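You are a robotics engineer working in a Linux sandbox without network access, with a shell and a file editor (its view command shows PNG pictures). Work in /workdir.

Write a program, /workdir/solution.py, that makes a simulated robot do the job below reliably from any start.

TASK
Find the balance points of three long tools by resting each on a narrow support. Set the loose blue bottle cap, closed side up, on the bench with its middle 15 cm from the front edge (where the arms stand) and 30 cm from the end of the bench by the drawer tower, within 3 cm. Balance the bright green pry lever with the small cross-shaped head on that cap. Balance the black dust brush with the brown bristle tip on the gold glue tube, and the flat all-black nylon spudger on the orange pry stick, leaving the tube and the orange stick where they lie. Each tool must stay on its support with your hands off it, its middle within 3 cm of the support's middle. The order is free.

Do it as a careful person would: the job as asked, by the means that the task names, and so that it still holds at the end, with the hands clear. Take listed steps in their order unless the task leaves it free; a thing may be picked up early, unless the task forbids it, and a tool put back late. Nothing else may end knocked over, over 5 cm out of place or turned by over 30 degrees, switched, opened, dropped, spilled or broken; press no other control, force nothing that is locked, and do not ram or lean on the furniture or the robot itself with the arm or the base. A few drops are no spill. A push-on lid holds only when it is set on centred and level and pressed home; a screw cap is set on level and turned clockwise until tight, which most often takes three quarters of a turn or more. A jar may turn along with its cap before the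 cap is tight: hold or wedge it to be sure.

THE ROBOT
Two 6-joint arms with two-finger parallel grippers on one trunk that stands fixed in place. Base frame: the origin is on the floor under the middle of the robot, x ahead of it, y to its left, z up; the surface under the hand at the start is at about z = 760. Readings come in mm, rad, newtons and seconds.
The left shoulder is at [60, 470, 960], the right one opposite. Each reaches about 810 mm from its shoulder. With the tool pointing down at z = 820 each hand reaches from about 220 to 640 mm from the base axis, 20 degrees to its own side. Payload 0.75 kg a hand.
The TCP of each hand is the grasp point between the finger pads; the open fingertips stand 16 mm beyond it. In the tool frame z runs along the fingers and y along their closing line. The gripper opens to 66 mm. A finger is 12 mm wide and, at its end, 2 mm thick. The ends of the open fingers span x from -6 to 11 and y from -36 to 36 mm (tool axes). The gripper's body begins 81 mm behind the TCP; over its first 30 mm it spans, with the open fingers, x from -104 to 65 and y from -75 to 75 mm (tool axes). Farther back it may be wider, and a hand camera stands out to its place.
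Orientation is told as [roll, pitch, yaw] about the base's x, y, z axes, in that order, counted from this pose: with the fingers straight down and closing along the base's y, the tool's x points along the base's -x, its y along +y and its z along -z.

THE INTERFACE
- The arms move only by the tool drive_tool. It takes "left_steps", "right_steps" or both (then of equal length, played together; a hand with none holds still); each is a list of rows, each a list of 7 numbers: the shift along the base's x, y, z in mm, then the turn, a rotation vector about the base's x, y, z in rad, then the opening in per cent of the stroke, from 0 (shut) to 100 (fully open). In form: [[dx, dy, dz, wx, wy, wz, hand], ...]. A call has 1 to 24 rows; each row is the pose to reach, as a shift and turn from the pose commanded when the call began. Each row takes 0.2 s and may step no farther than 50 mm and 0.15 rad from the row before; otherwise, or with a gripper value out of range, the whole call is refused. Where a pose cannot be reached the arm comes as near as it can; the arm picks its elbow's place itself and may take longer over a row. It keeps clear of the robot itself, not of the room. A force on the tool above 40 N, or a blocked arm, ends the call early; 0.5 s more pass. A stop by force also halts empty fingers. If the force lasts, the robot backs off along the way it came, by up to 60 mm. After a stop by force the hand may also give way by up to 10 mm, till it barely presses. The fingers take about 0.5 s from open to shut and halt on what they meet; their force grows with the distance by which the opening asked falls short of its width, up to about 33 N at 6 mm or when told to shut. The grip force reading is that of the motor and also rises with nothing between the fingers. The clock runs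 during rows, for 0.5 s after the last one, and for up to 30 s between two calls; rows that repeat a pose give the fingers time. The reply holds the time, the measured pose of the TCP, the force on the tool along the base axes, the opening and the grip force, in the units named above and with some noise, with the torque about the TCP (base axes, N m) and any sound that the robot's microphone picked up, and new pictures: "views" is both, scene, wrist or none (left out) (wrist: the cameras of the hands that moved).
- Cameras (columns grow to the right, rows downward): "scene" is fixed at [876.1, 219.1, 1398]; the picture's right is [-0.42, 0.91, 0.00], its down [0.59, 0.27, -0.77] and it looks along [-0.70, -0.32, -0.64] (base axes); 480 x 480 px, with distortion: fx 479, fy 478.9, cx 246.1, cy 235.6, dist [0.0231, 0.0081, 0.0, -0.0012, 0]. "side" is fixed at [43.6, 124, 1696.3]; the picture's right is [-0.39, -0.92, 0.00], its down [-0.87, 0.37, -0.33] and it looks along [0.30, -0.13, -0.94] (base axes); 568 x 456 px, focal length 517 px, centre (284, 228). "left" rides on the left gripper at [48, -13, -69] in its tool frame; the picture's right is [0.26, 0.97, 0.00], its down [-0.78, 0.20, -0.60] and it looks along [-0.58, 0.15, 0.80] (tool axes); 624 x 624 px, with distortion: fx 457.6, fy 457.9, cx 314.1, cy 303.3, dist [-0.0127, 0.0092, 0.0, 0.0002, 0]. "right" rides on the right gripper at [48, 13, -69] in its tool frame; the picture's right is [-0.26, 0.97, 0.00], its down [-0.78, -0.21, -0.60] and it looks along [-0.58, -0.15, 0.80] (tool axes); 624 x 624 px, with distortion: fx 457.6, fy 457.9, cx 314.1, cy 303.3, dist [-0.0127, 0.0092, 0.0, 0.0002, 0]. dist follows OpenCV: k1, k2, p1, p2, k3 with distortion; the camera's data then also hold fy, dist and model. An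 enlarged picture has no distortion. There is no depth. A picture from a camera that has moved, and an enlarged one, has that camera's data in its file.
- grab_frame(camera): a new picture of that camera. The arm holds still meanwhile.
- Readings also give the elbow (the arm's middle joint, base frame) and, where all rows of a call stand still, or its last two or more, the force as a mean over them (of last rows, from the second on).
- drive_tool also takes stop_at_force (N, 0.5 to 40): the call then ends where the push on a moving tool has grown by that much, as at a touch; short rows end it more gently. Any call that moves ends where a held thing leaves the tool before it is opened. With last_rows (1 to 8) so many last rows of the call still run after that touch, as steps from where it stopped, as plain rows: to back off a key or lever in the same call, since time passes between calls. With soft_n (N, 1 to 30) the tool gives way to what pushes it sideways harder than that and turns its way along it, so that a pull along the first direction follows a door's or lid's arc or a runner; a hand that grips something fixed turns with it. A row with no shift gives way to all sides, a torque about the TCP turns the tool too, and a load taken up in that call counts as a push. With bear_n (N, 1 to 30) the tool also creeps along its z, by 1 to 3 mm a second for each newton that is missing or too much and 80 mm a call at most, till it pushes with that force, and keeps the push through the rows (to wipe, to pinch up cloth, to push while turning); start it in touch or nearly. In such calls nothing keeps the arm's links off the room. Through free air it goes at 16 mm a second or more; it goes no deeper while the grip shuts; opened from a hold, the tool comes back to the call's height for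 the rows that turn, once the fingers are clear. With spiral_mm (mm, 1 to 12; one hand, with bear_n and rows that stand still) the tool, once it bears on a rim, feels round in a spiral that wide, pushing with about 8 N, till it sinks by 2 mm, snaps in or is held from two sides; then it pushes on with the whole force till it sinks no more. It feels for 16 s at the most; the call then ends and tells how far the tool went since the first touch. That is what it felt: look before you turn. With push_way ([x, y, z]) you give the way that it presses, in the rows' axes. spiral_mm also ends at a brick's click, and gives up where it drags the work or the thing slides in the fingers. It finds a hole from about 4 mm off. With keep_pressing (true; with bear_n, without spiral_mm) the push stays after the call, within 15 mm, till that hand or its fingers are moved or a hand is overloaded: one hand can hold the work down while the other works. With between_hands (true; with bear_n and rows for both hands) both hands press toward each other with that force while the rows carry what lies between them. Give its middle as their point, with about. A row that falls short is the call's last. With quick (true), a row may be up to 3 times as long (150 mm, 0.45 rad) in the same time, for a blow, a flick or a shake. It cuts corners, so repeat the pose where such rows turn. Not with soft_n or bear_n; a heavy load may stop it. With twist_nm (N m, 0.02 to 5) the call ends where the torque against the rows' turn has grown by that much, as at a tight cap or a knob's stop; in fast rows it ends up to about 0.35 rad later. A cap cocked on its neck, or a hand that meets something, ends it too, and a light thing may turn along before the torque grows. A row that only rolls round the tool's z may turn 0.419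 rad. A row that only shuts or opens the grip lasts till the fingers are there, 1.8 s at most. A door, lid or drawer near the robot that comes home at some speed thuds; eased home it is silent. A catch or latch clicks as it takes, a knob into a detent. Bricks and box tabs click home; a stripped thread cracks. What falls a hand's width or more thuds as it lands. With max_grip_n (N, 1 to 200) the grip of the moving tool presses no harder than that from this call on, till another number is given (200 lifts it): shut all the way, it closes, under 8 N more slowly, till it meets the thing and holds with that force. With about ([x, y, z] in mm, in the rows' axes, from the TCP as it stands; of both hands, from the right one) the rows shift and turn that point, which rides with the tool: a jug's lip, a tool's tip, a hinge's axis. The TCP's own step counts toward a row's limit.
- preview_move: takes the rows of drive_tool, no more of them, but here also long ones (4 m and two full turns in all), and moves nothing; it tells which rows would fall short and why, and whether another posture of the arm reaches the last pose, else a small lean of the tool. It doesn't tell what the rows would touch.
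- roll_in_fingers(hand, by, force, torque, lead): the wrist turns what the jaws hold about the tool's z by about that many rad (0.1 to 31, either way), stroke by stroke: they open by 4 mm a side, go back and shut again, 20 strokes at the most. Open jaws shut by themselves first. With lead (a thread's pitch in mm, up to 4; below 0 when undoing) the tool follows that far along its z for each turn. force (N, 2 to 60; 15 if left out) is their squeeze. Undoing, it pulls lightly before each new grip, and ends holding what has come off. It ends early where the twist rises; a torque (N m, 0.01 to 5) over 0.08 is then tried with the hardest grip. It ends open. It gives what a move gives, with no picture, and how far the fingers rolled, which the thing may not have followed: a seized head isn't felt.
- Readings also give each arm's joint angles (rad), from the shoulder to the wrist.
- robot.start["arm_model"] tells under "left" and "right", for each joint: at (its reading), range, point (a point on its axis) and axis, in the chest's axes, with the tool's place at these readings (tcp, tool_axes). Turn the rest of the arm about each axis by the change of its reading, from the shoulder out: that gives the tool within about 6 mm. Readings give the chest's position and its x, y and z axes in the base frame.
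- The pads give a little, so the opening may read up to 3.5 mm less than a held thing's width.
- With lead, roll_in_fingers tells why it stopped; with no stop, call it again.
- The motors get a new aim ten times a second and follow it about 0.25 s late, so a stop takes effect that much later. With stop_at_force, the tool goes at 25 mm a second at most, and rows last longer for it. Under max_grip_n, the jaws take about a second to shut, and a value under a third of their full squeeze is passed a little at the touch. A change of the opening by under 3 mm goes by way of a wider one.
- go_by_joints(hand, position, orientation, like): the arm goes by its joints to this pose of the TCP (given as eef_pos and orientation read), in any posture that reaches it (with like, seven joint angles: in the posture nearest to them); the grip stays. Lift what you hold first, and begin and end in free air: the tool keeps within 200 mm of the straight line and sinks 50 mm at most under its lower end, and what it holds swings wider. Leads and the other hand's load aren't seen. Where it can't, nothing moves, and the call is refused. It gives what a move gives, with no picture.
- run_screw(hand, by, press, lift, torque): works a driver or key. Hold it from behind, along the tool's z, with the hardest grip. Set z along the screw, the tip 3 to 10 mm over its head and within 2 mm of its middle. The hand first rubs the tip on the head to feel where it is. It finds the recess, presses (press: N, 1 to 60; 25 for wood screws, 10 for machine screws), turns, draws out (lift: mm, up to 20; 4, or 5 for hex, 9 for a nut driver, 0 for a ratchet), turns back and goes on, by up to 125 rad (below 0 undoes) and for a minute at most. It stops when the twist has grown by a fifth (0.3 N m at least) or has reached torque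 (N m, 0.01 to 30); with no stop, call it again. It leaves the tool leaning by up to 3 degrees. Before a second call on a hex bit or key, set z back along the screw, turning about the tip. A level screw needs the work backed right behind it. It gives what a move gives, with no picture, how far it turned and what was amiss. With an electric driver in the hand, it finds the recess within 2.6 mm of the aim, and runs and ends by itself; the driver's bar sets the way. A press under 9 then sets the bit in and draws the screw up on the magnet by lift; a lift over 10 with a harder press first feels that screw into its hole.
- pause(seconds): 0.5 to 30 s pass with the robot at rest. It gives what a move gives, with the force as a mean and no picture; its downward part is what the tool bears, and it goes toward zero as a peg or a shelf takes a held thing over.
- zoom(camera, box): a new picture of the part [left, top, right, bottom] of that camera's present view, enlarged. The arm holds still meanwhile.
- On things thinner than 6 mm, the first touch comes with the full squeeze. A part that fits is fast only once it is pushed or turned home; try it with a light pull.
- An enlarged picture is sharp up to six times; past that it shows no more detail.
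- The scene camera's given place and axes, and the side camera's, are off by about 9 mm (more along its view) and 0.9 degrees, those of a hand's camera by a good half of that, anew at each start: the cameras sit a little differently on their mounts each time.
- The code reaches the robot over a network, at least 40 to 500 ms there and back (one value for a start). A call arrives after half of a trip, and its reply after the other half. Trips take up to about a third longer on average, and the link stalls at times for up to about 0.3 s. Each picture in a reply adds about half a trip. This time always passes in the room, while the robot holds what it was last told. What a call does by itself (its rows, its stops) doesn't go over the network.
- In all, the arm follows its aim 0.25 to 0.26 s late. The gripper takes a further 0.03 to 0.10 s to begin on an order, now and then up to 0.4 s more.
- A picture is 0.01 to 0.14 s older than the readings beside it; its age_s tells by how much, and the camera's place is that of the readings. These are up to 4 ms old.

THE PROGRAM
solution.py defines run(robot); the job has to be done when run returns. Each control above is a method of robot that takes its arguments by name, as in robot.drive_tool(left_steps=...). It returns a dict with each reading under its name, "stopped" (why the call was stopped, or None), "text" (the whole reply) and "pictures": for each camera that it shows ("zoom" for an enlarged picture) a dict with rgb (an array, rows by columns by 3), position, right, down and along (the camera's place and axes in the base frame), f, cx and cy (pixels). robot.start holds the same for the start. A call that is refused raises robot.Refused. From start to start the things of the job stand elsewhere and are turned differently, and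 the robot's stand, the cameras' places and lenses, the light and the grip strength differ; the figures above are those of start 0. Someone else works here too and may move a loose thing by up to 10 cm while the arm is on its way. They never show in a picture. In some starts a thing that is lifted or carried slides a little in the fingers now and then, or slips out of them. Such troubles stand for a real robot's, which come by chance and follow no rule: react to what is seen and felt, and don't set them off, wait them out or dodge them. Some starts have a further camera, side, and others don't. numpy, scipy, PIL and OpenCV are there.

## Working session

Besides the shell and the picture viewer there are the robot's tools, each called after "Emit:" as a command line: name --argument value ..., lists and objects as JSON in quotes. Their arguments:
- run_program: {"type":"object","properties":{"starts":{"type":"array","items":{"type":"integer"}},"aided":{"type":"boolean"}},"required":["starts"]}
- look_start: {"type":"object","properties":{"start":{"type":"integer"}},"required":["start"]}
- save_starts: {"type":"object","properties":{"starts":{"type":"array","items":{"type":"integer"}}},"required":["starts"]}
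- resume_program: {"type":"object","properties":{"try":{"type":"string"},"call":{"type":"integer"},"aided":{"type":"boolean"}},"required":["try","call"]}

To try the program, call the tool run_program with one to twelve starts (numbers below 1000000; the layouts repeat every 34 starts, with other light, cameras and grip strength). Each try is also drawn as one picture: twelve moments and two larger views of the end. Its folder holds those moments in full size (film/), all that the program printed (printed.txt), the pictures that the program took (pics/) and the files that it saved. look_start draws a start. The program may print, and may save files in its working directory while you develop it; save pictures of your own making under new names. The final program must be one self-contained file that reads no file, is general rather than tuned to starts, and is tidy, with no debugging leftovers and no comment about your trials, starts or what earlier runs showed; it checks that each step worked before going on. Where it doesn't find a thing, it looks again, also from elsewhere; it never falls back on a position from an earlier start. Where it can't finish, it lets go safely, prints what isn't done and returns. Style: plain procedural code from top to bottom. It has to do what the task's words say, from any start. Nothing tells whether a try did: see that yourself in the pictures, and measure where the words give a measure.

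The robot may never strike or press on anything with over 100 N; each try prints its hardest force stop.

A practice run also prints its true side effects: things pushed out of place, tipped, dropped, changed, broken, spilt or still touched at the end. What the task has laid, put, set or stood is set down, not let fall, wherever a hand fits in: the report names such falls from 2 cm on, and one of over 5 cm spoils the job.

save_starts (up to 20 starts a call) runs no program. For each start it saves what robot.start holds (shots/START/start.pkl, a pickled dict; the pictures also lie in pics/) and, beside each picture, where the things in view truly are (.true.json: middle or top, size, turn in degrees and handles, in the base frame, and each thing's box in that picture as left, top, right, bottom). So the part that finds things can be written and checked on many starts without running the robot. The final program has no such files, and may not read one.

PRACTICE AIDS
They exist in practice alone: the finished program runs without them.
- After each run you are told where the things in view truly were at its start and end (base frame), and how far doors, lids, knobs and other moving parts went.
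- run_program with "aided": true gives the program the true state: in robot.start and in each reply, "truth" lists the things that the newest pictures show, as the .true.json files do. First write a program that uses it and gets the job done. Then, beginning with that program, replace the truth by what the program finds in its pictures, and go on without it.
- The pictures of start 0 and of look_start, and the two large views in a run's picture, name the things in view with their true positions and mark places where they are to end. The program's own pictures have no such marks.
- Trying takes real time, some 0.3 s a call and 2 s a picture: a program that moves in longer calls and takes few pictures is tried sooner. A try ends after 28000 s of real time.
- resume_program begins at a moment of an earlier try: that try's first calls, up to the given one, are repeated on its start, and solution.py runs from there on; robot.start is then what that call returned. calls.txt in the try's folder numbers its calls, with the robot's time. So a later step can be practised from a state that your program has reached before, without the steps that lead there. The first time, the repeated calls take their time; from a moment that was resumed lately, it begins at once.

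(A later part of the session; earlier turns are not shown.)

View /workdir/v/show.png

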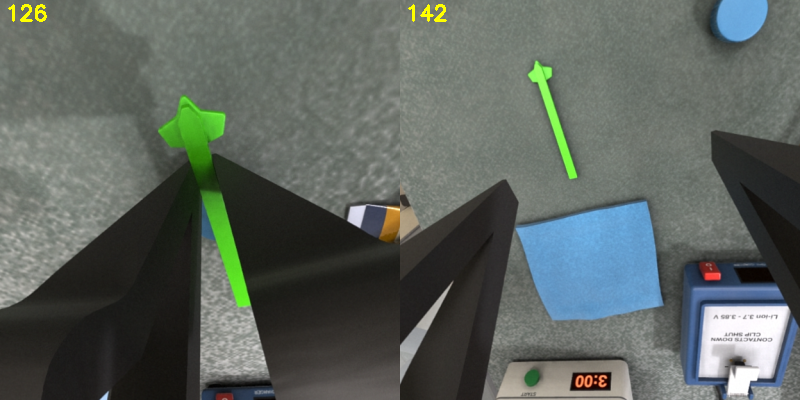

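```bash
cd /workdir && wc -l src/*.py && cat mk.sh brief.sh && cat src/a_head.py src/b_arm.py
```

```text
   79 src/a_head.py
  149 src/b_arm.py
  259 src/c_cam.py
  255 src/d_things.py
  199 src/e_look.py
  225 src/f_handle.py
  132 src/g_main.py
   48 src/y_trace.py
   66 src/z_brush.py
   49 src/z_data.py
   35 src/z_first.py
   22 src/z_id.py
   30 src/z_id2.py
   19 src/z_main.py
   40 src/z_probe.py
   21 src/z_survey_test.py
 1628 total
#!/bin/bash
cd /workdir; cat src/[a-y]_*.py src/$1 > solution.py; python -c "import ast;ast.parse(open('solution.py').read())"
#!/bin/bash
# one line per start: events worth knowing
for d in runs/$1_*; do echo "== $d lost=$(grep -c LOST $d/trace.txt) grips=$(grep -c '^grip' $d/trace.txt) $(grep '^grip' $d/trace.txt | awk '{printf "%s:%s ", substr($2,1,2), $3}')"; grep -E "TROUBLE|STOPPED|NUDGE|TEXT|calibrated False" $d/trace.txt | cut -c1-200 | uniq -c; grep "^balanced" $d/trace.txt | tail -3 | sed 's/balanced? //' | tr '\n' ';'; echo; done
"""Balance three long tools on narrow supports, guided by the two hand cameras.

The motor readings are too coarse for this job, so every hand picture is located on the bench by the
grain of the cloth.  All places below are in that bench map (mm, base axes, bench top at BENCH_Z).
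"""
from itertools import product
from types import SimpleNamespace

import cv2
import numpy as np
from scipy.optimize import least_squares
from scipy.spatial.transform import Rotation

BENCH_Z = 760.0
SAFE_Z = BENCH_Z + 110.0                        # height of the fingertips for going about empty
STROKE = 66.0                                   # widest opening of the jaws
TIP = np.array([0.0, 0.0, 16.0])                # middle between the fingertips, tool frame
BODY = np.array([(-104, -25, -81), (-104, 25, -81), (0, -75, -81), (0, 75, -81), (65, -45, -65), (65, 45, -65)]) - TIP
DOWN = np.diag([-1.0, 1.0, -1.0])               # tool axes with the fingers straight down
UP = np.array([0.0, 0.0, 1.0])
JOINTS = [0, 1, 3, 4, 5, 6]                     # the arm model's joints that really move
DEAD_BAND = np.array([3.0, 20.0, 5.0, 3.0, 4.0, 2.5]) / 1000     # first guess of their friction, rad
SAG_SPREAD = np.array([6.0, 14.0, 30.0, 15.0, 20.0, 7.0]) / 1000
POSTURE_WEIGHTS = np.array([0.5, 2.0, 1.0, 1.0, 1.0, 0.3]) / 8
MAP_CORNER = np.array([120.0, -760.0])
MAP_SIZE = np.array([600.0, 1400.0])
TONES = np.array([[0.5, 0.6, 0.5], [2, -2, 0], [0, -2, 2]], np.float32)    # hue counts more than shade
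GRAIN_STEP = 0.5                                # mm a pixel in the map of the cloth's grain
SUPPORTS = {"lever": "cap", "brush": "tube", "spudger": "stick"}
JOBS = {"brush": "the dust brush on the glue tube", "spudger": "the spudger on the pry stick",
        "cap": "the bottle cap in its place", "lever": "the pry lever on the bottle cap"}
ATTEMPTS = 4                                    # at one thing, before turning to the next
HANDLING = dict(
    seats=(),                                   # (spot, normal, yaw, hand's place or None, cost) for a tool on it
    balance=0.0,                                # first guess of its balance point, mm from its middle
    nudge=0.0,                                  # by how much to change that guess when it tips
    tolerance=(3.0, 3.0, 3.0),                  # how closely it has to be over its place, along, across and up
    opening=19.0,                               # of the jaws, to reach for it
    squeeze=12.0,                               # the grip for it, N
    press=0.3,                                  # how far past the touch it is lowered
    release=(13.0,))                            # the steps by which the jaws let it go
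SURVEY = {                                      # fingertips, yaw and pitch for the pictures from high up
    "left": [(300, 400, 975, 0, 0.45), (300, 290, 975, 0, 0.45), (300, 180, 975, 0, 0.45), (295, 80, 965, 0, 0.4),
             (320, 50, 955, -0.5, 0.3)],
    "right": [(300, -480, 975, 0, 0.45), (300, -370, 975, 0, 0.45), (300, -260, 975, 0, 0.45),
              (300, -150, 975, 0, 0.45), (320, -60, 955, 0.5, 0.3)]}


# ---------------------------------------------------------------- small geometry

def turn(vector):
    return cv2.Rodrigues(np.asarray(vector, float))[0]


def turn_vector(matrix):
    return Rotation.from_matrix(matrix).as_rotvec()


def unit(vector):
    return np.asarray(vector, float) / np.linalg.norm(vector)


def softened(misses):
    """Residuals whose squares grow only slowly beyond one, so that stray points count for little."""
    return np.sign(misses) * np.sqrt(np.log1p(misses ** 2))


def heading(angle):
    return np.array([np.cos(angle), np.sin(angle), 0.0])


def hand_axes(yaw, pitch=0.0, roll=0.0):
    """Tool axes for a hand that faces yaw; a negative pitch points the fingers ahead."""
    return turn([0, 0, yaw]) @ turn([roll, 0, 0]) @ turn([0, pitch, 0]) @ DOWN


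def hand_angles(rot):
    """The yaw, pitch and roll that hand_axes turns into these tool axes."""
    return Rotation.from_matrix(rot @ DOWN).as_euler("ZXY")[[0, 2, 1]]

# ---------------------------------------------------------------- arms

def make_arm(robot, side):
    start = robot.start
    model = start["arm_model"][side]
    chest, origin = np.array(start["chest axes"]).T, np.array(start["chest position"])
    axes = np.array(model["axis"])[JOINTS] @ chest.T
    arm = SimpleNamespace(
        robot=robot, side=side, sign=1 if side == "left" else -1,
        zero=np.array(model["at"])[JOINTS], limits=np.array(model["range"])[JOINTS],
        points=np.array(model["point"])[JOINTS] @ chest.T + origin,
        axes=axes / np.linalg.norm(axes, axis=1)[:, None],
        tcp=chest @ model["tcp"] + origin,
        tool=turn(turn_vector(chest @ np.array(model["tool_axes"]).T)),
        stops=np.zeros((0, 4, 6)),
        shift=np.zeros(3), twist=np.eye(3), grip=100.0, mount=None, held=None, bend=22.0)
    arm.q = arm.located_at = arm.zero
    read_arm(arm, start)
    arm.command = (arm.pos, arm.rot)
    return arm


def forward(arm, q):
    """TCP, tool axes and Jacobian at the joint angles q."""
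    rot, pos, axes, points = np.eye(3), np.zeros(3), [], []
    for axis, point, angle in zip(arm.axes, arm.points, q - arm.zero):
        axes.append(rot @ axis)
        points.append(rot @ point + pos)
        step = turn(axis * angle)
        pos, rot = pos + rot @ (point - step @ point), rot @ step
    pos = pos + rot @ arm.tcp
    return pos, rot @ arm.tool, np.vstack([np.cross(axes, pos - points).T, np.transpose(axes)])


def inverse(arm, pos, rot, q):
    """Joint angles near q for that pose of the TCP, or None where there are none."""
    for _ in range(40):
        at, axes, jacobian = forward(arm, q)
        step = np.linalg.lstsq(jacobian, np.r_[pos - at, turn_vector(rot @ axes.T)], rcond=None)[0]
        size = np.abs(step).max()
        q = q + step * min(1.0, 0.4 / max(size, 1e-9))
        if size < 1e-6:
            return q
    return None


def read_arm(arm, reply):
    arm.pos = np.array(reply[arm.side + "_eef_pos"], float)
    arm.rot = Rotation.from_euler("xyz", reply[arm.side + "_orientation"]).as_matrix() @ DOWN
    arm.width = reply[arm.side + "_grip_width"]
    arm.force = np.array(reply[arm.side + "_wrist_force"], float)
    read = np.array(reply[arm.side + "_joint angles"], float)[JOINTS]
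    exact = inverse(arm, arm.pos, arm.rot, read)
    arm.q = read if exact is None else exact


def fingertips(arm):
    """Where the fingertips are in the bench map, and the tool's axes there."""
    return arm.pos + arm.rot @ TIP + arm.shift, arm.twist @ arm.rot


def joints_for(arm, tip, rot, q):
    rot = arm.twist.T @ rot
    return inverse(arm, tip - arm.shift - rot @ TIP, rot, q)


def strain(arm, tip, rot):
    """How awkward that pose is for the arm: zero at ease, infinite beyond its reach.

    With the elbow nearly straight, the joints' friction alone reads as a force that stops the arm.
    """
    shoulder, elbow, wrist = arm.points[[1, 2, 4]]
    to_wrist = tip - arm.shift + arm.twist.T @ rot @ (arm.tool.T @ (wrist - arm.tcp) - TIP)
    reach = np.linalg.norm(elbow - shoulder) + np.linalg.norm(wrist - elbow) - arm.bend
    spare = reach - np.linalg.norm(to_wrist - shoulder)
    if spare < 0 or to_wrist[0] < 150 or abs(hand_angles(rot)[0]) > 1.8:
        return np.inf
    return (max(0.0, 38 - spare) / 45) ** 2 + (max(0.0, 230 - to_wrist[0]) / 150) ** 2


def play(arm, aims, **options):
    """Send joint aims as rows of drive_tool; returns the last reply."""
    poses = [forward(arm, q)[:2] for q in aims]
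    for first in range(0, len(poses), 24):
        pos, rot = arm.command
        rows = [[*map(float, p - pos), *map(float, turn_vector(r @ rot.T)), float(arm.grip)]
                for p, r in poses[first:first + 24]]
        reply = arm.robot.drive_tool(**{arm.side + "_steps": rows}, **options)
        read_arm(arm, reply)
        arm.command = poses[first:first + 24][-1]
        if reply["stopped"]:
            arm.command = forward(arm, arm.q + lags(arm, arm.q[None], np.zeros((1, 6)))[0])[:2]
            arm.stops = arm.stops[:0]
            if "force" in reply["stopped"] and arm.q[2] < 1.0:
                arm.bend += 10.0
            break
    return reply


def kinship(stops, other_stops):
    """For each joint, how much the lag at one stop (angles, ways of approach) tells about that at another."""
    apart = stops[:, None, 0] - other_stops[:, 0]
    near = np.exp(-apart ** 2 @ POSTURE_WEIGHTS)[..., None]
    ways = stops[:, None, 1] * other_stops[:, 1]
    return np.moveaxis(near * (SAG_SPREAD ** 2 + ways * (DEAD_BAND / 3) ** 2) + 0.002 ** 2 * np.exp(-np.abs(apart) / 0.05), 2, 0)


def lags(arm, angles, ways):
    """How far the joints will rest short of their aims, judged by the arm's earlier stops."""
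    _, known_ways, known_lags, noise = arm.stops.transpose(1, 2, 0)
    weights = np.linalg.solve(kinship(arm.stops, arm.stops) + noise[:, None] ** 2 * np.eye(len(arm.stops)),
                              (known_lags - DEAD_BAND[:, None] * known_ways)[..., None])
    return DEAD_BAND * ways + (kinship(np.stack([angles, ways], axis=1), arm.stops) @ weights)[..., 0].T


def move(arm, tip, rot, pace=30.0, learn=True, **options):
    """Take the fingertips in a straight line to a pose of the bench map, by pace mm a row.

    The aims lead each joint by its sag and friction, and end with the friction half relieved.
    """
    tip0, rot0 = fingertips(arm)
    angles = hand_angles(rot0)
    swing = hand_angles(rot) - angles
    count = int(max(1, np.ceil(np.linalg.norm(tip - tip0) / pace), np.ceil(np.linalg.norm(swing) / 0.09)))
    path = [arm.q]
    for part in np.arange(1, count + 1) / count:
        path.append(joints_for(arm, tip0 + part * (tip - tip0), hand_axes(*(angles + part * swing)), path[-1]))
        if path[-1] is None:
            raise RuntimeError("the %s arm can't reach %s" % (arm.side, np.round(tip)))
    steps = np.diff(path, axis=0)
    ways = np.clip(steps * count / 0.0015, -1, 1)
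    places = np.array(path + [path[-1]] * 3)
    aims = places + lags(arm, places, np.array([ways[0], *ways, ways[-1], ways[-1], ways[-1] / 2]))
    reply = play(arm, aims, **options)
    if reply["stopped"]:
        raise RuntimeError("the %s arm was stopped: %s" % (arm.side, reply["stopped"]))
    TRACE("move", arm, path, aims[:-1], aims[-1], learn)
    if learn:
        unsure = (np.abs(ways[-1]) < 1) | ((ways[0] != ways[-1]) & (np.abs(steps[-1]) < 0.006))
        noise = 0.002 + 0.015 * np.abs(steps[-1]) + DEAD_BAND * unsure
        arm.stops = np.r_[arm.stops[-149:], [[arm.q, ways[-1], aims[-2] - arm.q, noise]]]
    return reply


def set_grip(arm, opening, **options):
    """Open the jaws to so many mm; 0 shuts them."""
    arm.grip = 100.0 * min(float(opening) / STROKE, 1.0)
    read_arm(arm, arm.robot.drive_tool(**{arm.side + "_steps": [[0.0] * 6 + [arm.grip]] * 2}, **options))
```

```bash
cd /workdir && cat src/c_cam.py src/d_things.py
```

```text
# ---------------------------------------------------------------- hand cameras

def make_view(arm, reply):
    """An undistorted hand picture with the tool pose that was read beside it."""
    picture = reply["pictures"][arm.side]
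    lens = np.array([[picture["f"], 0, picture["cx"]], [0, picture.get("fy", picture["f"]), picture["cy"]],
                     [0, 0, 1.0]])
    rgb = cv2.undistort(np.asarray(picture["rgb"], np.uint8), lens, np.array(picture.get("dist", [0.0] * 5), float))
    axes = turn(turn_vector(np.array([picture["right"], picture["down"], picture["along"]]).T))
    if arm.mount is None:
        arm.mount = (arm.rot.T @ (picture["position"] - arm.pos), arm.rot.T @ axes)
    return SimpleNamespace(arm=arm, lens=lens, rgb=rgb, log=np.log(rgb.astype(np.float32) + 12), width=arm.width,
                           read_tip=arm.pos + arm.rot @ TIP, read_rot=arm.rot, free=None)


def set_pose(view, shift, twist):
    """Place the camera, given how far the fingertips truly are from their reading."""
    offset, axes = view.arm.mount
    view.shift, view.twist = shift, twist
    tool = twist @ view.read_rot
    view.pos, view.rot = view.read_tip + shift + tool @ (offset - TIP), tool @ axes


def pixels(lens, pos, rot, points):
    rays = (points - pos) @ rot @ lens.T
    return rays[..., :2] / np.maximum(rays[..., 2:], 1.0)


def project(view, points):
    return pixels(view.lens, view.pos, view.rot, np.asarray(points, float))


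def on_bench(view, image_points, z=BENCH_Z):
    rays = np.c_[image_points, np.ones(len(image_points))] @ np.linalg.inv(view.lens).T @ view.rot.T
    return view.pos + rays * (z - view.pos[2]) / np.minimum(rays[:, 2:], -0.05)


def sample(image, image_points):
    points = np.asarray(image_points, np.float32)
    flat = points.reshape(-1, points.shape[-2], 2)
    values = cv2.remap(image, flat, None, cv2.INTER_LINEAR)
    return values.reshape(points.shape[:-1] + image.shape[2:])


def from_above(view, image, corner, step, shape, z=BENCH_Z):
    """The image as seen from straight above: rows run along x, columns along y."""
    plane = np.array([[0, step, corner[0]], [step, 0, corner[1]], [0, 0, z]]) - np.outer(view.pos, [0, 0, 1])
    return cv2.warpPerspective(image, view.lens @ view.rot.T @ plane, (int(shape[1]), int(shape[0])),
                               flags=cv2.INTER_LINEAR | cv2.WARP_INVERSE_MAP)


def finger_edges(width, side, length):
    """The edges of one finger in the tool frame: tip, outer near, inner far, inner near, outer far."""
    near, far = np.array([4.95, side * width / 2, 16.0]), np.array([-4.95, side * width / 2, 16.0])
    outer = np.array([0.0, side * 1.93, 0.0])
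    return np.array([(near, far)] + [(start, start + length * np.array([dx, side * dy, -1.0])) for start, dx, dy in (
        (near + outer, 0.198, 0.448), (far, -0.359, 0.101), (near, 0.198, 0.101), (far + outer, -0.359, 0.448))])


def mask_fingers(view):
    """Mark the pixels that aren't hidden by the fingers."""
    free = np.ones(view.rgb.shape[:2], np.uint8)
    for side in (-1, 1):
        corners = pixels(view.lens, *view.arm.mount, finger_edges(view.width, side, 60.0).reshape(-1, 3))
        cv2.fillConvexPoly(free, cv2.convexHull(np.clip(corners, -5000, 5000).astype(np.int32)), 0)
    if view.width < 30:
        free[int(corners[0, 1]) + 70:] = 0
    view.free = cv2.erode(free, np.ones((9, 9), np.uint8), borderType=cv2.BORDER_CONSTANT, borderValue=0)


def find_mount(arm, views):
    """Find where the camera sits on the hand from the outline of the open fingers."""
    lens, (offset, axes) = views[0].lens, arm.mount
    bright = np.max([cv2.GaussianBlur(view.log.max(axis=2), (0, 0), 0.8) for view in views], axis=0)
    parts = np.linspace(0.1, 0.9, 14)[:, None]
    edges = [(edge, side) for side in (-1, 1) for edge in finger_edges(views[0].width, side, 17.0)[:3]]
    points = np.concatenate([a + parts * (b - a) for (a, b), _ in edges])
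    normals = []
    for (a, b), side in edges:
        ends = pixels(lens, offset, axes, np.array([a, b, finger_edges(views[0].width, side, 17.0).mean((0, 1))]))
        normal = unit((ends[1] - ends[0])[::-1] * [1, -1])
        normals += [normal * np.sign(normal @ (ends[0] - ends[2]))] * len(parts)
    normals = np.array(normals)

    grid = np.mgrid[-17:17:1.2, -17:17:1.2, -32:32:2.0].reshape(3, -1).T @ axes.T
    places = pixels(lens, offset + grid[:, None], axes, points)
    soft = cv2.GaussianBlur(bright, (0, 0), 2.5)
    rise = np.clip(sample(soft, places + 4 * normals) - sample(soft, places - 4 * normals), -0.6, 0.6)
    fit = np.r_[offset + grid[rise.mean(axis=1).argmax()], 0.0, 0.0, 0.0]

    for reach in (8.0, 3.0):
        steps = np.arange(-reach, reach + 0.1, 0.25)
        lines = pixels(lens, fit[:3], turn(fit[3:]) @ axes, points)[:, None] + steps[:, None] * normals[:, None]
        rise = sample(bright, lines + normals[:, None]) - sample(bright, lines - normals[:, None])
        seen = lines[np.arange(len(lines)), rise.argmax(axis=1)]

        def misses(x):
            off = ((pixels(lens, x[:3], turn(x[3:]) @ axes, points) - seen) * normals).sum(axis=1)
            return np.r_[off, x[3:] / 0.01]

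        fit = least_squares(misses, fit, loss="cauchy").x
    arm.mount = (fit[:3], turn(fit[3:]) @ axes)
    return np.mean(np.abs(misses(fit)[:-3]) < 1.5) > 0.7


# ---------------------------------------------------------------- the bench map

def footprint(view, step, flattest):
    """First pixel and shape of the part of the map that the view shows from no flatter an angle than that."""
    rows, columns = view.rgb.shape[:2]
    rim = on_bench(view, np.array([(u, v) for u in (0, columns) for v in (0, rows / 2, rows)], float))[:, :2]
    reach = 0.95 * np.tan(np.arccos(flattest)) * (view.pos[2] - BENCH_Z)
    low = np.maximum(np.maximum(rim.min(axis=0), view.pos[:2] - reach), MAP_CORNER)
    high = np.minimum(np.minimum(rim.max(axis=0), view.pos[:2] + reach), MAP_CORNER + MAP_SIZE)
    first = np.ceil((low - MAP_CORNER) / step).astype(int)
    return first, np.maximum(((high - MAP_CORNER) / step).astype(int) - first, 1)


def steepness(view, corner, step, shape, z=BENCH_Z):
    """Cosine of the angle at which the view meets the bench; zero where it doesn't see it."""
    height = view.pos[2] - z
    x, y = (np.arange(n, dtype=np.float32) * step + corner[i] - view.pos[i] for i, n in enumerate(shape))
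    ahead = x[:, None] * view.rot[0, 2] + y * view.rot[1, 2] > height * view.rot[2, 2]
    free = from_above(view, view.free * 255, corner, step, shape, z) > 250
    return (height / np.sqrt(x[:, None] ** 2 + y ** 2 + height ** 2) * (free & ahead)).astype(np.float32)


def grain(view, boxes=()):
    """The fine pattern of the cloth in this view, from above, with its weight and place in the map.

    What is hidden by the boxes, each given by its corners, is left out.
    """
    height = view.pos[2] - BENCH_Z
    flattest = np.clip(np.sqrt(max(height, 0) / 450), 0.35, 0.62)
    first, shape = footprint(view, GRAIN_STEP, flattest)
    corner = MAP_CORNER + first * GRAIN_STEP
    blur = np.clip(0.45 * GRAIN_STEP * view.lens[0, 0] / height, 0.3, 1.0)
    flat = from_above(view, cv2.GaussianBlur(view.log.mean(axis=2), (0, 0), blur), corner, GRAIN_STEP, shape)
    cosine = steepness(view, corner, GRAIN_STEP, shape)
    seen = (cosine > flattest).astype(np.float32)
    for box in boxes:
        shadow = view.pos + (box - view.pos) * height / np.maximum(view.pos[2] - box[:, 2:], 10.0)
        cv2.fillConvexPoly(seen, cv2.convexHull(((shadow[:, :2] - corner)[:, ::-1] / GRAIN_STEP).astype(np.int32)), 0)

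    def smooth(image, sigma):
        return cv2.GaussianBlur(image * seen, (0, 0), sigma) / (cv2.GaussianBlur(seen, (0, 0), sigma) + 1e-6)

    pattern = smooth(flat, 1.2) - smooth(flat, 3.6)
    pattern *= seen / (np.sqrt(smooth(pattern ** 2, 4.0)) + 1e-3)
    return SimpleNamespace(pattern=pattern, weight=seen * cosine ** 4, first=first)


def match_grain(one, other, search, half):
    """Pairs of map places at which patches of one show up in other, search mm off at most."""
    reach = int(search / GRAIN_STEP)
    stride = int(max(half * 0.7, np.sqrt((one.weight > 0).sum() / 350)))
    whole = cv2.erode((one.weight > 0).astype(np.uint8), np.ones((2 * half - 5,) * 2, np.uint8))
    wide = half + reach
    pairs = []
    for row in range(half, one.pattern.shape[0] - half, stride):
        for column in range(half, one.pattern.shape[1] - half, stride):
            i, j = one.first - other.first + (row, column)
            inside = wide <= i < other.pattern.shape[0] - wide and wide <= j < other.pattern.shape[1] - wide
            if not (inside and whole[row, column] and other.weight[i, j] > 0):
                continue
            score = cv2.matchTemplate(other.pattern[i - wide:i + wide + 1, j - wide:j + wide + 1],
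                                      one.pattern[row - half:row + half + 1, column - half:column + half + 1],
                                      cv2.TM_CCORR_NORMED)
            _, best, _, (v, u) = cv2.minMaxLoc(score)
            if best > 0.35 and 0 < u < 2 * reach and 0 < v < 2 * reach:
                below, above = score[[u - 1, u], [v, v - 1]], score[[u + 1, u], [v, v + 1]]
                peak = (u, v) + 0.5 * (above - below) / (2 * best - above - below + 1e-6) - reach
                pairs.append([one.first + (row, column), one.first + (row, column) + peak])
    pairs = MAP_CORNER + GRAIN_STEP * np.reshape(pairs, (-1, 2, 2))
    if len(pairs) < 8:
        return np.zeros((0, 2, 3))
    if len(pairs) < 60:
        _, agree = cv2.estimateAffine2D(pairs[:, 0].copy(), pairs[:, 1].copy(), ransacReprojThreshold=0.6)
    else:
        _, agree = cv2.findHomography(pairs[:, 0], pairs[:, 1], cv2.RANSAC, 0.6)
    pairs = pairs[agree.ravel() > 0] if agree is not None else pairs[:0]
    return np.concatenate([pairs, np.full((len(pairs), 2, 1), BENCH_Z)], axis=2)


def add_grain(bench, piece):
    part = tuple(slice(first, first + size) for first, size in zip(piece.first, piece.pattern.shape))
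    old = np.minimum(bench.weight[part], 2.0)
    bench.bare[part] |= cv2.blur(piece.pattern * bench.pattern[part], (25, 25)) > 0.3
    bench.weight[part] = old + piece.weight
    bench.pattern[part] = (bench.pattern[part] * old + piece.pattern * piece.weight) / (bench.weight[part] + 1e-6)


def map_bench(views):
    """Adjust the survey's camera poses to each other and join their grain into one map."""
    def place(x):
        for view, error in zip(views, x[:-1].reshape(-1, 6)):
            set_pose(view, error[:3] + x[-1] * UP, turn(error[3:] / 100))

    def misses(x):
        place(x)
        gaps = np.concatenate([(project(b, on_bench(a, in_a)) - in_b).ravel() for a, b, in_a, in_b in links])
        return np.r_[softened(gaps / 0.5), x / 6.0]

    fit = np.zeros(6 * len(views) + 1)
    for search in (40.0, 8.0, 3.0):
        place(fit)
        pieces, links = [grain(view) for view in views], []
        for i, j in zip(*np.triu_indices(len(views), 1)):
            pairs = match_grain(pieces[i], pieces[j], search, 18)
            if len(pairs) >= 12:
                links.append((views[i], views[j], project(views[i], pairs[:, 0]), project(views[j], pairs[:, 1])))
        fit = least_squares(misses, fit, max_nfev=25).x
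    place(fit)
    shape = (MAP_SIZE / GRAIN_STEP).astype(int)
    bench = SimpleNamespace(pattern=np.zeros(shape, np.float32), weight=np.zeros(shape, np.float32),
                            bare=np.zeros(shape, bool), first=np.zeros(2, int))
    for view in views:
        if any(view is link[0] or view is link[1] for link in links):
            add_grain(bench, grain(view))
            view.arm.shift, view.arm.twist = view.shift, view.twist
    return bench


def locate(bench, view, boxes):
    """Find the view's true pose on the map and correct its arm's readings by it."""
    arm = view.arm
    set_pose(view, arm.shift, arm.twist)
    height = view.pos[2] - BENCH_Z
    drift = np.array([2, 2, 1.5, 0.5, 0.5, 0.7]) * (1 + 8 * min(np.abs(arm.q - arm.located_at).max(), 0.6))
    fit, rounds = np.zeros(6), 0

    def misses(x):
        set_pose(view, arm.shift + x[:3], turn(x[3:] / 100) @ arm.twist)
        return np.r_[softened((on_bench(view, seen) - pairs[:, 1])[:, :2].ravel() / 0.3), x / drift]

    for search in (4.0 + height / 18, 25.0, 2.5):
        if search == 25.0 and rounds:
            continue
        pairs = match_grain(grain(view, boxes), bench, search, 16 if height > 170 else 12)
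        if len(pairs) >= 12:
            seen = project(view, pairs[:, 0])
            fit = least_squares(misses, fit).x
            misses(fit)
            rounds += 1
    if rounds < 2:
        set_pose(view, arm.shift, arm.twist)
        return False
    arm.shift, arm.twist, arm.located_at = view.shift, view.twist, arm.q
    if height > 160 and arm.held is None:
        add_grain(bench, grain(view, boxes))
    return True


def map_values(image, points):
    """What an image of the whole map holds at these places."""
    step = MAP_SIZE[0] / image.shape[0]
    index = np.clip((points[..., :2] - MAP_CORNER) / step, 0, np.array(image.shape[:2]) - 1).round().astype(int)
    return image[index[..., 0], index[..., 1]]


# ---------------------------------------------------------------- the things

def make_thing(name, shape, parts, section="box", bands=(), **handling):
    """A thing's model along its own axis.

    shape: (place, half width, bottom, top) from end to end, as it lies.  parts: (from, to, half width,
    colour, weight), the stripes to know it by.  section: "box", "round", or "top" where only the top face
    shows clearly.  bands: places where its colour changes.  handling: what differs from HANDLING.
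    """
    shape = np.array(shape, float)
    rest = shape[:, 3].max() / 2
    rim = np.r_[shape, shape[::-1] * [1, -1, 1, 1], shape[:1]]
    edges = [(a, b, section == "top") for a, b in zip(rim, rim[1:])]
    for place in bands:
        cut = np.array([np.interp(place, shape[:, 0], column) for column in shape.T])
        edges.append((cut * [1, 0.5, 1, 1], cut * [1, -0.5, 1, 1], True))
    outline = []
    for a, b, on_top in edges:
        count = int(np.ceil(np.linalg.norm((b - a)[:2]) / (1.0 if a[0] == b[0] else 3.0) - 1e-6))
        for part in (np.arange(count) + 0.5) / max(count, 1):
            s, t, bottom, top = a + part * (b - a)
            radius = min((top - bottom) / 2, abs(t)) if section == "round" and a[0] != b[0] else 0.0
            outline.append([s, t, *unit([a[1] - b[1], b[0] - a[0]]), (top if on_top else bottom) - rest, top - rest,
                            radius])
    white = np.array([any(start < point[0] < end and colour == "white" and weight > 0
                          for start, end, _, colour, weight in parts) for point in outline])
    return SimpleNamespace(name=name, shape=shape, parts=parts, section=section, outline=np.array(outline), white=white,
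                           half=shape[-1, 0], wide=shape[:, 1].max(), rest=rest, middle=None, axis=None,
                           tipped=0, done=False, **{**HANDLING, **handling})


def make_things():
    circle = np.linspace(np.pi, 0, 17)
    things = [
        make_thing("lever",
                   [(-49, 0.3, 1, 4), (-44, 3.5, 1, 4), (-41, 9.5, 1, 4), (-35.5, 8, 1, 4), (-34, 3.3, 1, 4),
                    (-33, 3.3, 0, 5), (49, 3.4, 0, 5)],
                   [(-32, 48, 3.4, "green", 0.7), (-42, -34, 8.5, "green", 0.3), (52, 64, 3.4, "green", -0.3)],
                   balance=-4.0, nudge=12.0),
        make_thing("cap", [(16 * np.cos(angle), 16 * np.sin(angle), 0, 16) for angle in circle],
                   [(-10, 10, 15, "blue", 1.0), (-34, -22, 15, "blue", -0.5), (22, 34, 15, "blue", -0.5)],
                   seats=[((0, 0, 16), UP, yaw, None, 0.0) for yaw in np.arange(12) * np.pi / 12], opening=54.0),
        make_thing("stick",
                   [(-40, 3.5, 0, 3), (-38, 4.2, 0, 3), (-20, 5.4, 0, 3), (20, 5.4, 0, 3), (38, 4.2, 0, 3),
                    (40, 3.5, 0, 3)],
                   [(-38, 38, 5, "orange", 1.0), (-54, -42, 5, "orange", -0.3), (42, 54, 5, "orange", -0.3)],
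                   seats=[((0, 0, 3), UP, np.pi / 2 + skew, None, 3 * skew ** 2)
                          for skew in (0, -0.2, 0.2, -0.4, 0.4)]),
        make_thing("tube",
                   [(-49, 13.5, 0.5, 2), (-41.5, 13.4, 0, 2.7), (-33, 13, 0, 5), (-16, 11.9, 0, 11), (-2, 10.9, 0, 14.7),
                    (9, 10.2, 0, 16.4), (23.5, 9.3, 0, 18), (27.7, 6.1, 3, 15), (35.5, 5.9, 3, 15), (37.5, 4.9, 4, 14),
                    (49, 4.4, 4.5, 13.3)],
                   [(-41, -34, 13, "navy", 0.25), (-31, 16, 11.5, "brown", 0.4), (29, 47, 5, "white", 0.35),
                    (54, 66, 5, "white", -0.2)],
                   section="round", bands=(-41.5, -33, 17, 22.5, 27.8),
                   seats=[((-17, 2.8 * side, 9.6), (-0.29, 0.15 * side, 1), 1.09 * side, -23.0, 0.0)
                          for side in (-1, 1)]),
        make_thing("brush",
                   [(-87.5, 1.2, 2.4, 4.8), (-75, 2.3, 1.3, 5.9), (-40, 3.1, 0.5, 6.7), (5, 3.6, 0, 7.2),
                    (48.5, 2.9, 0.7, 6.5), (74.5, 2.1, 1.5, 5.7), (87.5, 2.7, 0.9, 6.3)],
                   [(-72, 46, 3.2, "black", 0.4), (51, 73, 2.4, "white", 0.35), (77, 86, 2.4, "brown", 0.25)],
                   section="round", bands=(48.5, 74.5), balance=2.0, nudge=2.5, tolerance=(1.2, 2, 2), squeeze=6.0,
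                   press=0.7, release=(1.3, 4.6, 7.9, 13.0)),
        make_thing("spudger", [(-73, 0.4, 0, 4), (-53, 3.1, 0, 4), (20, 3.2, 0, 4), (73, 3.7, 0, 4)],
                   [(-56, 72, 3.4, "grey", 0.9), (-68, -56, 2.0, "grey", 0.1), (-88, -76, 3.4, "grey", -0.2),
                    (76, 88, 3.4, "grey", -0.2)],
                   section="top", balance=5.0, nudge=5.0, tolerance=(1.2, 4, 2))]
    return {thing.name: thing for thing in things}


def frame_of(axis):
    """A thing's axes as columns: along it, to its left and up.  Takes one axis or many."""
    left = np.cross(UP, axis)
    left /= np.linalg.norm(left, axis=-1, keepdims=True)
    return np.stack([axis, left, np.cross(axis, left)], axis=-1)


def spine(thing, middle, axis, count=2):
    return middle + np.outer(np.linspace(-thing.half, thing.half, count), axis)


def box_of(thing):
    corners = np.array(list(product((-1, 1), repeat=3))) * [thing.half, thing.wide, thing.rest]
    return thing.middle + corners @ frame_of(thing.axis).T


def gaps(points, thing):
    """Roughly how far the points are from the thing."""
    along, across, up = ((points - thing.middle) @ frame_of(thing.axis)).T
    width, top = (np.interp(along, thing.shape[:, 0], thing.shape[:, i]) for i in (1, 3))
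    return np.max([np.abs(along) - thing.half, np.abs(across) - width, up + thing.rest - top], axis=0)


# ---------------------------------------------------------------- finding things by their stripes

def ramp(value, zero, one):
    return np.clip((value - zero) / (one - zero), 0, 1)


def likeness(colour, inside, beside, contrast):
    """How well a stripe shows that colour and stands out from what lies on both sides of it."""
    red, light, blue = inside[..., 0] - inside[..., 1], inside[..., 1], inside[..., 2] - inside[..., 1]
    above = [light - side[..., 1] for side in beside]
    neutral = ramp(np.abs(red - blue), 0.35, 0.18) * ramp(np.abs(red + blue), 0.35, 0.2)
    if colour == "green":
        shows = ramp(-np.maximum(red, blue), 0.25, 0.5)
    elif colour == "blue":
        shows = ramp(blue - red, 0.25, 0.5) * ramp(light, 4.2, 4.7)
    elif colour == "navy":
        shows = ramp(blue - red, 0.0, 0.25) * ramp(light, 5.1, 4.8)
    elif colour == "orange":
        shows = ramp(red, 0.12, 0.25) * ramp(red, 1.0, 0.8) * ramp(red + blue, -0.1, 0.05) * ramp(light, 4.2, 4.6)
    elif colour == "brown":
        shows = ramp(red - blue, 0.15, 0.45) * ramp(red, 0.0, 0.1)
    elif colour == "white":
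        shows = neutral * ramp(np.minimum(*above), 0.05, 0.3)
    elif colour == "black":
        shows = neutral * ramp(np.maximum(*above), 0.9, 0.4) * ramp(light, 4.9, 4.5)
    else:
        shows = neutral * ramp(light, 5.45, 5.25)
    return shows * np.tanh(contrast / (0.25 if colour in ("grey", "black") else 0.6))


def top_picture(views, corner, shape, z, known):
    """The views joined into one picture from above, a pixel to the millimetre.

    A fourth channel tells where it has data; the known things are left out of that.
    """
    picture, best = np.zeros((*shape, 3), np.float32), np.zeros(shape, np.float32)
    for view in sorted(views, key=lambda view: view.pos[1]):
        flat = from_above(view, cv2.GaussianBlur(view.log, (0, 0), 0.6), corner, 1.0, shape, z)
        cosine = steepness(view, corner, 1.0, shape, z)
        shared = (cosine > 0.7) & (best > 0.7)
        if shared.any():
            flat += np.median((picture - flat)[shared].mean(axis=1))
        better = cosine > np.maximum(best, 0.45)
        picture[better], best[better] = flat[better], cosine[better]
    for thing in known:
        ends = on_bench(views[0], project(views[0], spine(thing, thing.middle, thing.axis)), z)
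        cv2.line(best, *(tuple(int(round(v)) for v in (end[:2] - corner)[::-1]) for end in ends), 0, 3)
    return np.dstack([picture, (best > 0).astype(np.float32)])


def search(thing, picture, corner, z):
    """The best matches of the thing's stripes in a picture from above, as (score, middle, axis)."""
    def difference(one, other):
        return np.sqrt(cv2.transform(cv2.transform(one - other, TONES) ** 2, np.ones((1, 3))))

    size = np.array(picture.shape[:2])
    found = []
    count = int(np.clip(thing.half * 0.9, 12, 80))
    for angle in np.arange(count) * np.pi / count:
        along, across = heading(angle)[:2], heading(angle + np.pi / 2)[:2]
        rows, columns = int(np.abs(along) @ size / 4) + 1, int(np.abs(across) @ size)
        first = corner + (size - 1) / 2 - (4 * rows - 1) / 2 * along - (columns - 1) / 2 * across
        turned = cv2.warpAffine(picture, np.c_[across, along, first - corner][::-1].copy(), (columns, 4 * rows),
                                flags=cv2.INTER_LINEAR | cv2.WARP_INVERSE_MAP)
        turned = cv2.resize(turned, (columns, rows), interpolation=cv2.INTER_AREA)
        colours, known = turned[..., :3].copy(), turned[..., 3] > 0.99
        scores, stripes = np.zeros((2, rows, columns), np.float32), {}
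        for start, end, width, colour, weight in thing.parts:
            if (width, colour) not in stripes:
                core, gap = int(0.65 * width), int(round(1.15 * width + 1.2))
                beside = [np.roll(colours, side * gap, axis=1) for side in (-1, 1)]
                contrast = np.minimum(difference(beside[0], np.roll(colours, -core, axis=1)),
                                      difference(beside[1], np.roll(colours, core, axis=1)))
                stripe = likeness(colour, cv2.blur(colours, (2 * core + 1, 1)), beside, contrast)
                stripe *= known & np.roll(known, gap, axis=1) & np.roll(known, -gap, axis=1)
                stripes[width, colour] = cv2.blur(cv2.dilate(stripe, np.ones((1, 3))), (3, 1))
            mean = cv2.blur(stripes[width, colour], (1, 2 * int((end - start) / 8) + 1), borderType=cv2.BORDER_CONSTANT)
            shift = int(round((start + end) / 8))
            scores += weight * np.array([np.roll(mean, -shift, axis=0), np.roll(mean, shift, axis=0)])
        for _ in range(6):
            back, row, column = np.unravel_index(scores.argmax(), scores.shape)
            found.append((scores[back, row, column], np.r_[first + (4 * row + 1.5) * along + column * across, z],
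                          heading(angle + back * np.pi)))
            scores[:, max(row - 8, 0):row + 9, max(column - 12, 0):column + 13] = -1
    matches = []
    for match in sorted(found, key=lambda match: -match[0]):
        apart = [np.abs((match[1] - middle) @ frame_of(axis))[:2] > (thing.half + 10, thing.wide + 9)
                 for _, middle, axis in matches]
        if match[0] > 0.25 and all(offsets.any() for offsets in apart):
            matches.append(match)
    return matches[:12]


# ---------------------------------------------------------------- measuring things by their outline

def silhouette(thing, middle, axis, view):
    """The points that make the thing's outline in this view, and their outward normals, in its own axes."""
    s, t, normal_s, normal_t, bottom, top, radius = thing.outline.T
    normals = np.c_[normal_s, normal_t, 0 * s]
    rays = np.c_[s, t, (bottom + top) / 2] - (view.pos - middle) @ frame_of(axis)
    outward = np.cross(rays, np.cross(UP, normals))
    outward *= (np.sign((outward * normals).sum(axis=1)) / np.linalg.norm(outward, axis=1))[:, None]
    heights = np.where(outward[:, 2] > 0, top - radius, bottom + radius)
    return np.c_[s, t, heights] + radius[:, None] * (outward - normals), outward


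def outline_marks(thing, middles, axes, views, blur):
    """For many like poses at once, how clearly each point of the outline lies on an edge (nan if hidden)."""
    frames, central, marks = frame_of(axes), len(axes) // 2, []
    for view in views:
        points, outward = silhouette(thing, middles[central], axes[central], view)
        places = project(view, middles[:, None] + points @ frames.transpose(0, 2, 1))
        steps = project(view, middles[central] + (points + blur * outward) @ frames[central].T) - places[central]
        image = cv2.GaussianBlur(view.log, (0, 0), max(0.6, 0.5 * np.median(np.linalg.norm(steps, axis=1))))
        change = (sample(image, places + steps) - sample(image, places - steps)) @ TONES.T
        lighter = thing.white | (thing.section == "top") & (outward[:, 2] < -0.1)
        change[..., 0] = np.where(lighter, np.minimum(change[..., 0], 0), change[..., 0])
        rise = np.linalg.norm(change, axis=2)
        hidden = sample(view.free, places) == 0
        weights = (1 + thing.white) / np.mean(1 + thing.white)
        marks.append(np.where(hidden.mean(axis=0) > 0.5, np.nan, ~hidden * weights * rise / (rise + 0.3)))
    return np.concatenate(marks, axis=1)


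def clearness(thing, middle, axis, views):
    """How much better the outline lies on edges than it would a little to either side."""
    sideways = np.outer([-2.5, 0, 2.5], frame_of(axis)[:, 1])
    marks = outline_marks(thing, middle + sideways, np.array([axis] * 3), views, 0.5)
    if np.isfinite(marks[1]).sum() < 8:
        return 0.0
    return np.nanmean(marks[1] - np.minimum(marks[0], marks[2]))


def fit_outline(thing, middle, axis, views, across, along):
    """Shift the model's ends sideways, and all of it lengthwise, by so many mm at most onto the edges."""
    def best_of(middles, axes, blur):
        axes = axes / np.linalg.norm(axes, axis=1)[:, None]
        best = np.nansum(outline_marks(thing, middles, axes, views, blur), axis=1).argmax()
        return middles[best], axes[best]

    for step, blur in ((0.6, 0.7), (0.4, 0.5), (0.12, 0.45)):
        left = frame_of(axis)[:, 1]
        shifts = step * np.arange(-int(across / step), int(across / step) + 1)
        back, front = (grid.reshape(-1, 1) for grid in np.meshgrid(shifts, shifts))
        middle, axis = best_of(middle + (back + front) / 2 * left, axis + (front - back) / (2 * thing.half) * left, blur)
        shifts = step * np.arange(-int(along / step), int(along / step) + 1)[:, None]
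        middle, axis = best_of(middle + shifts * axis, axis + 0 * shifts, blur)
        across, along = min(across, 3 * step), min(along, 5 * step)
    return middle, axis


def fit_in_space(thing, middle, axis, views):
    """A long thing's place, height and slope from two views on either side of it."""
    middle, axis = fit_outline(thing, middle, axis, views[:1], 4, 8)
    ends = spine(thing, middle, axis)
    other = spine(thing, *fit_outline(thing, middle, axis, views[1:], 12, 6))
    normal = np.cross(other[0] - views[1].pos, other[1] - views[1].pos)
    rays = ends - views[0].pos
    ends = views[0].pos + rays * ((views[1].pos - views[0].pos) @ normal / (rays @ normal))[:, None]
    return fit_outline(thing, ends.mean(axis=0), unit(ends[1] - ends[0]), views, 0.5, 6)
```

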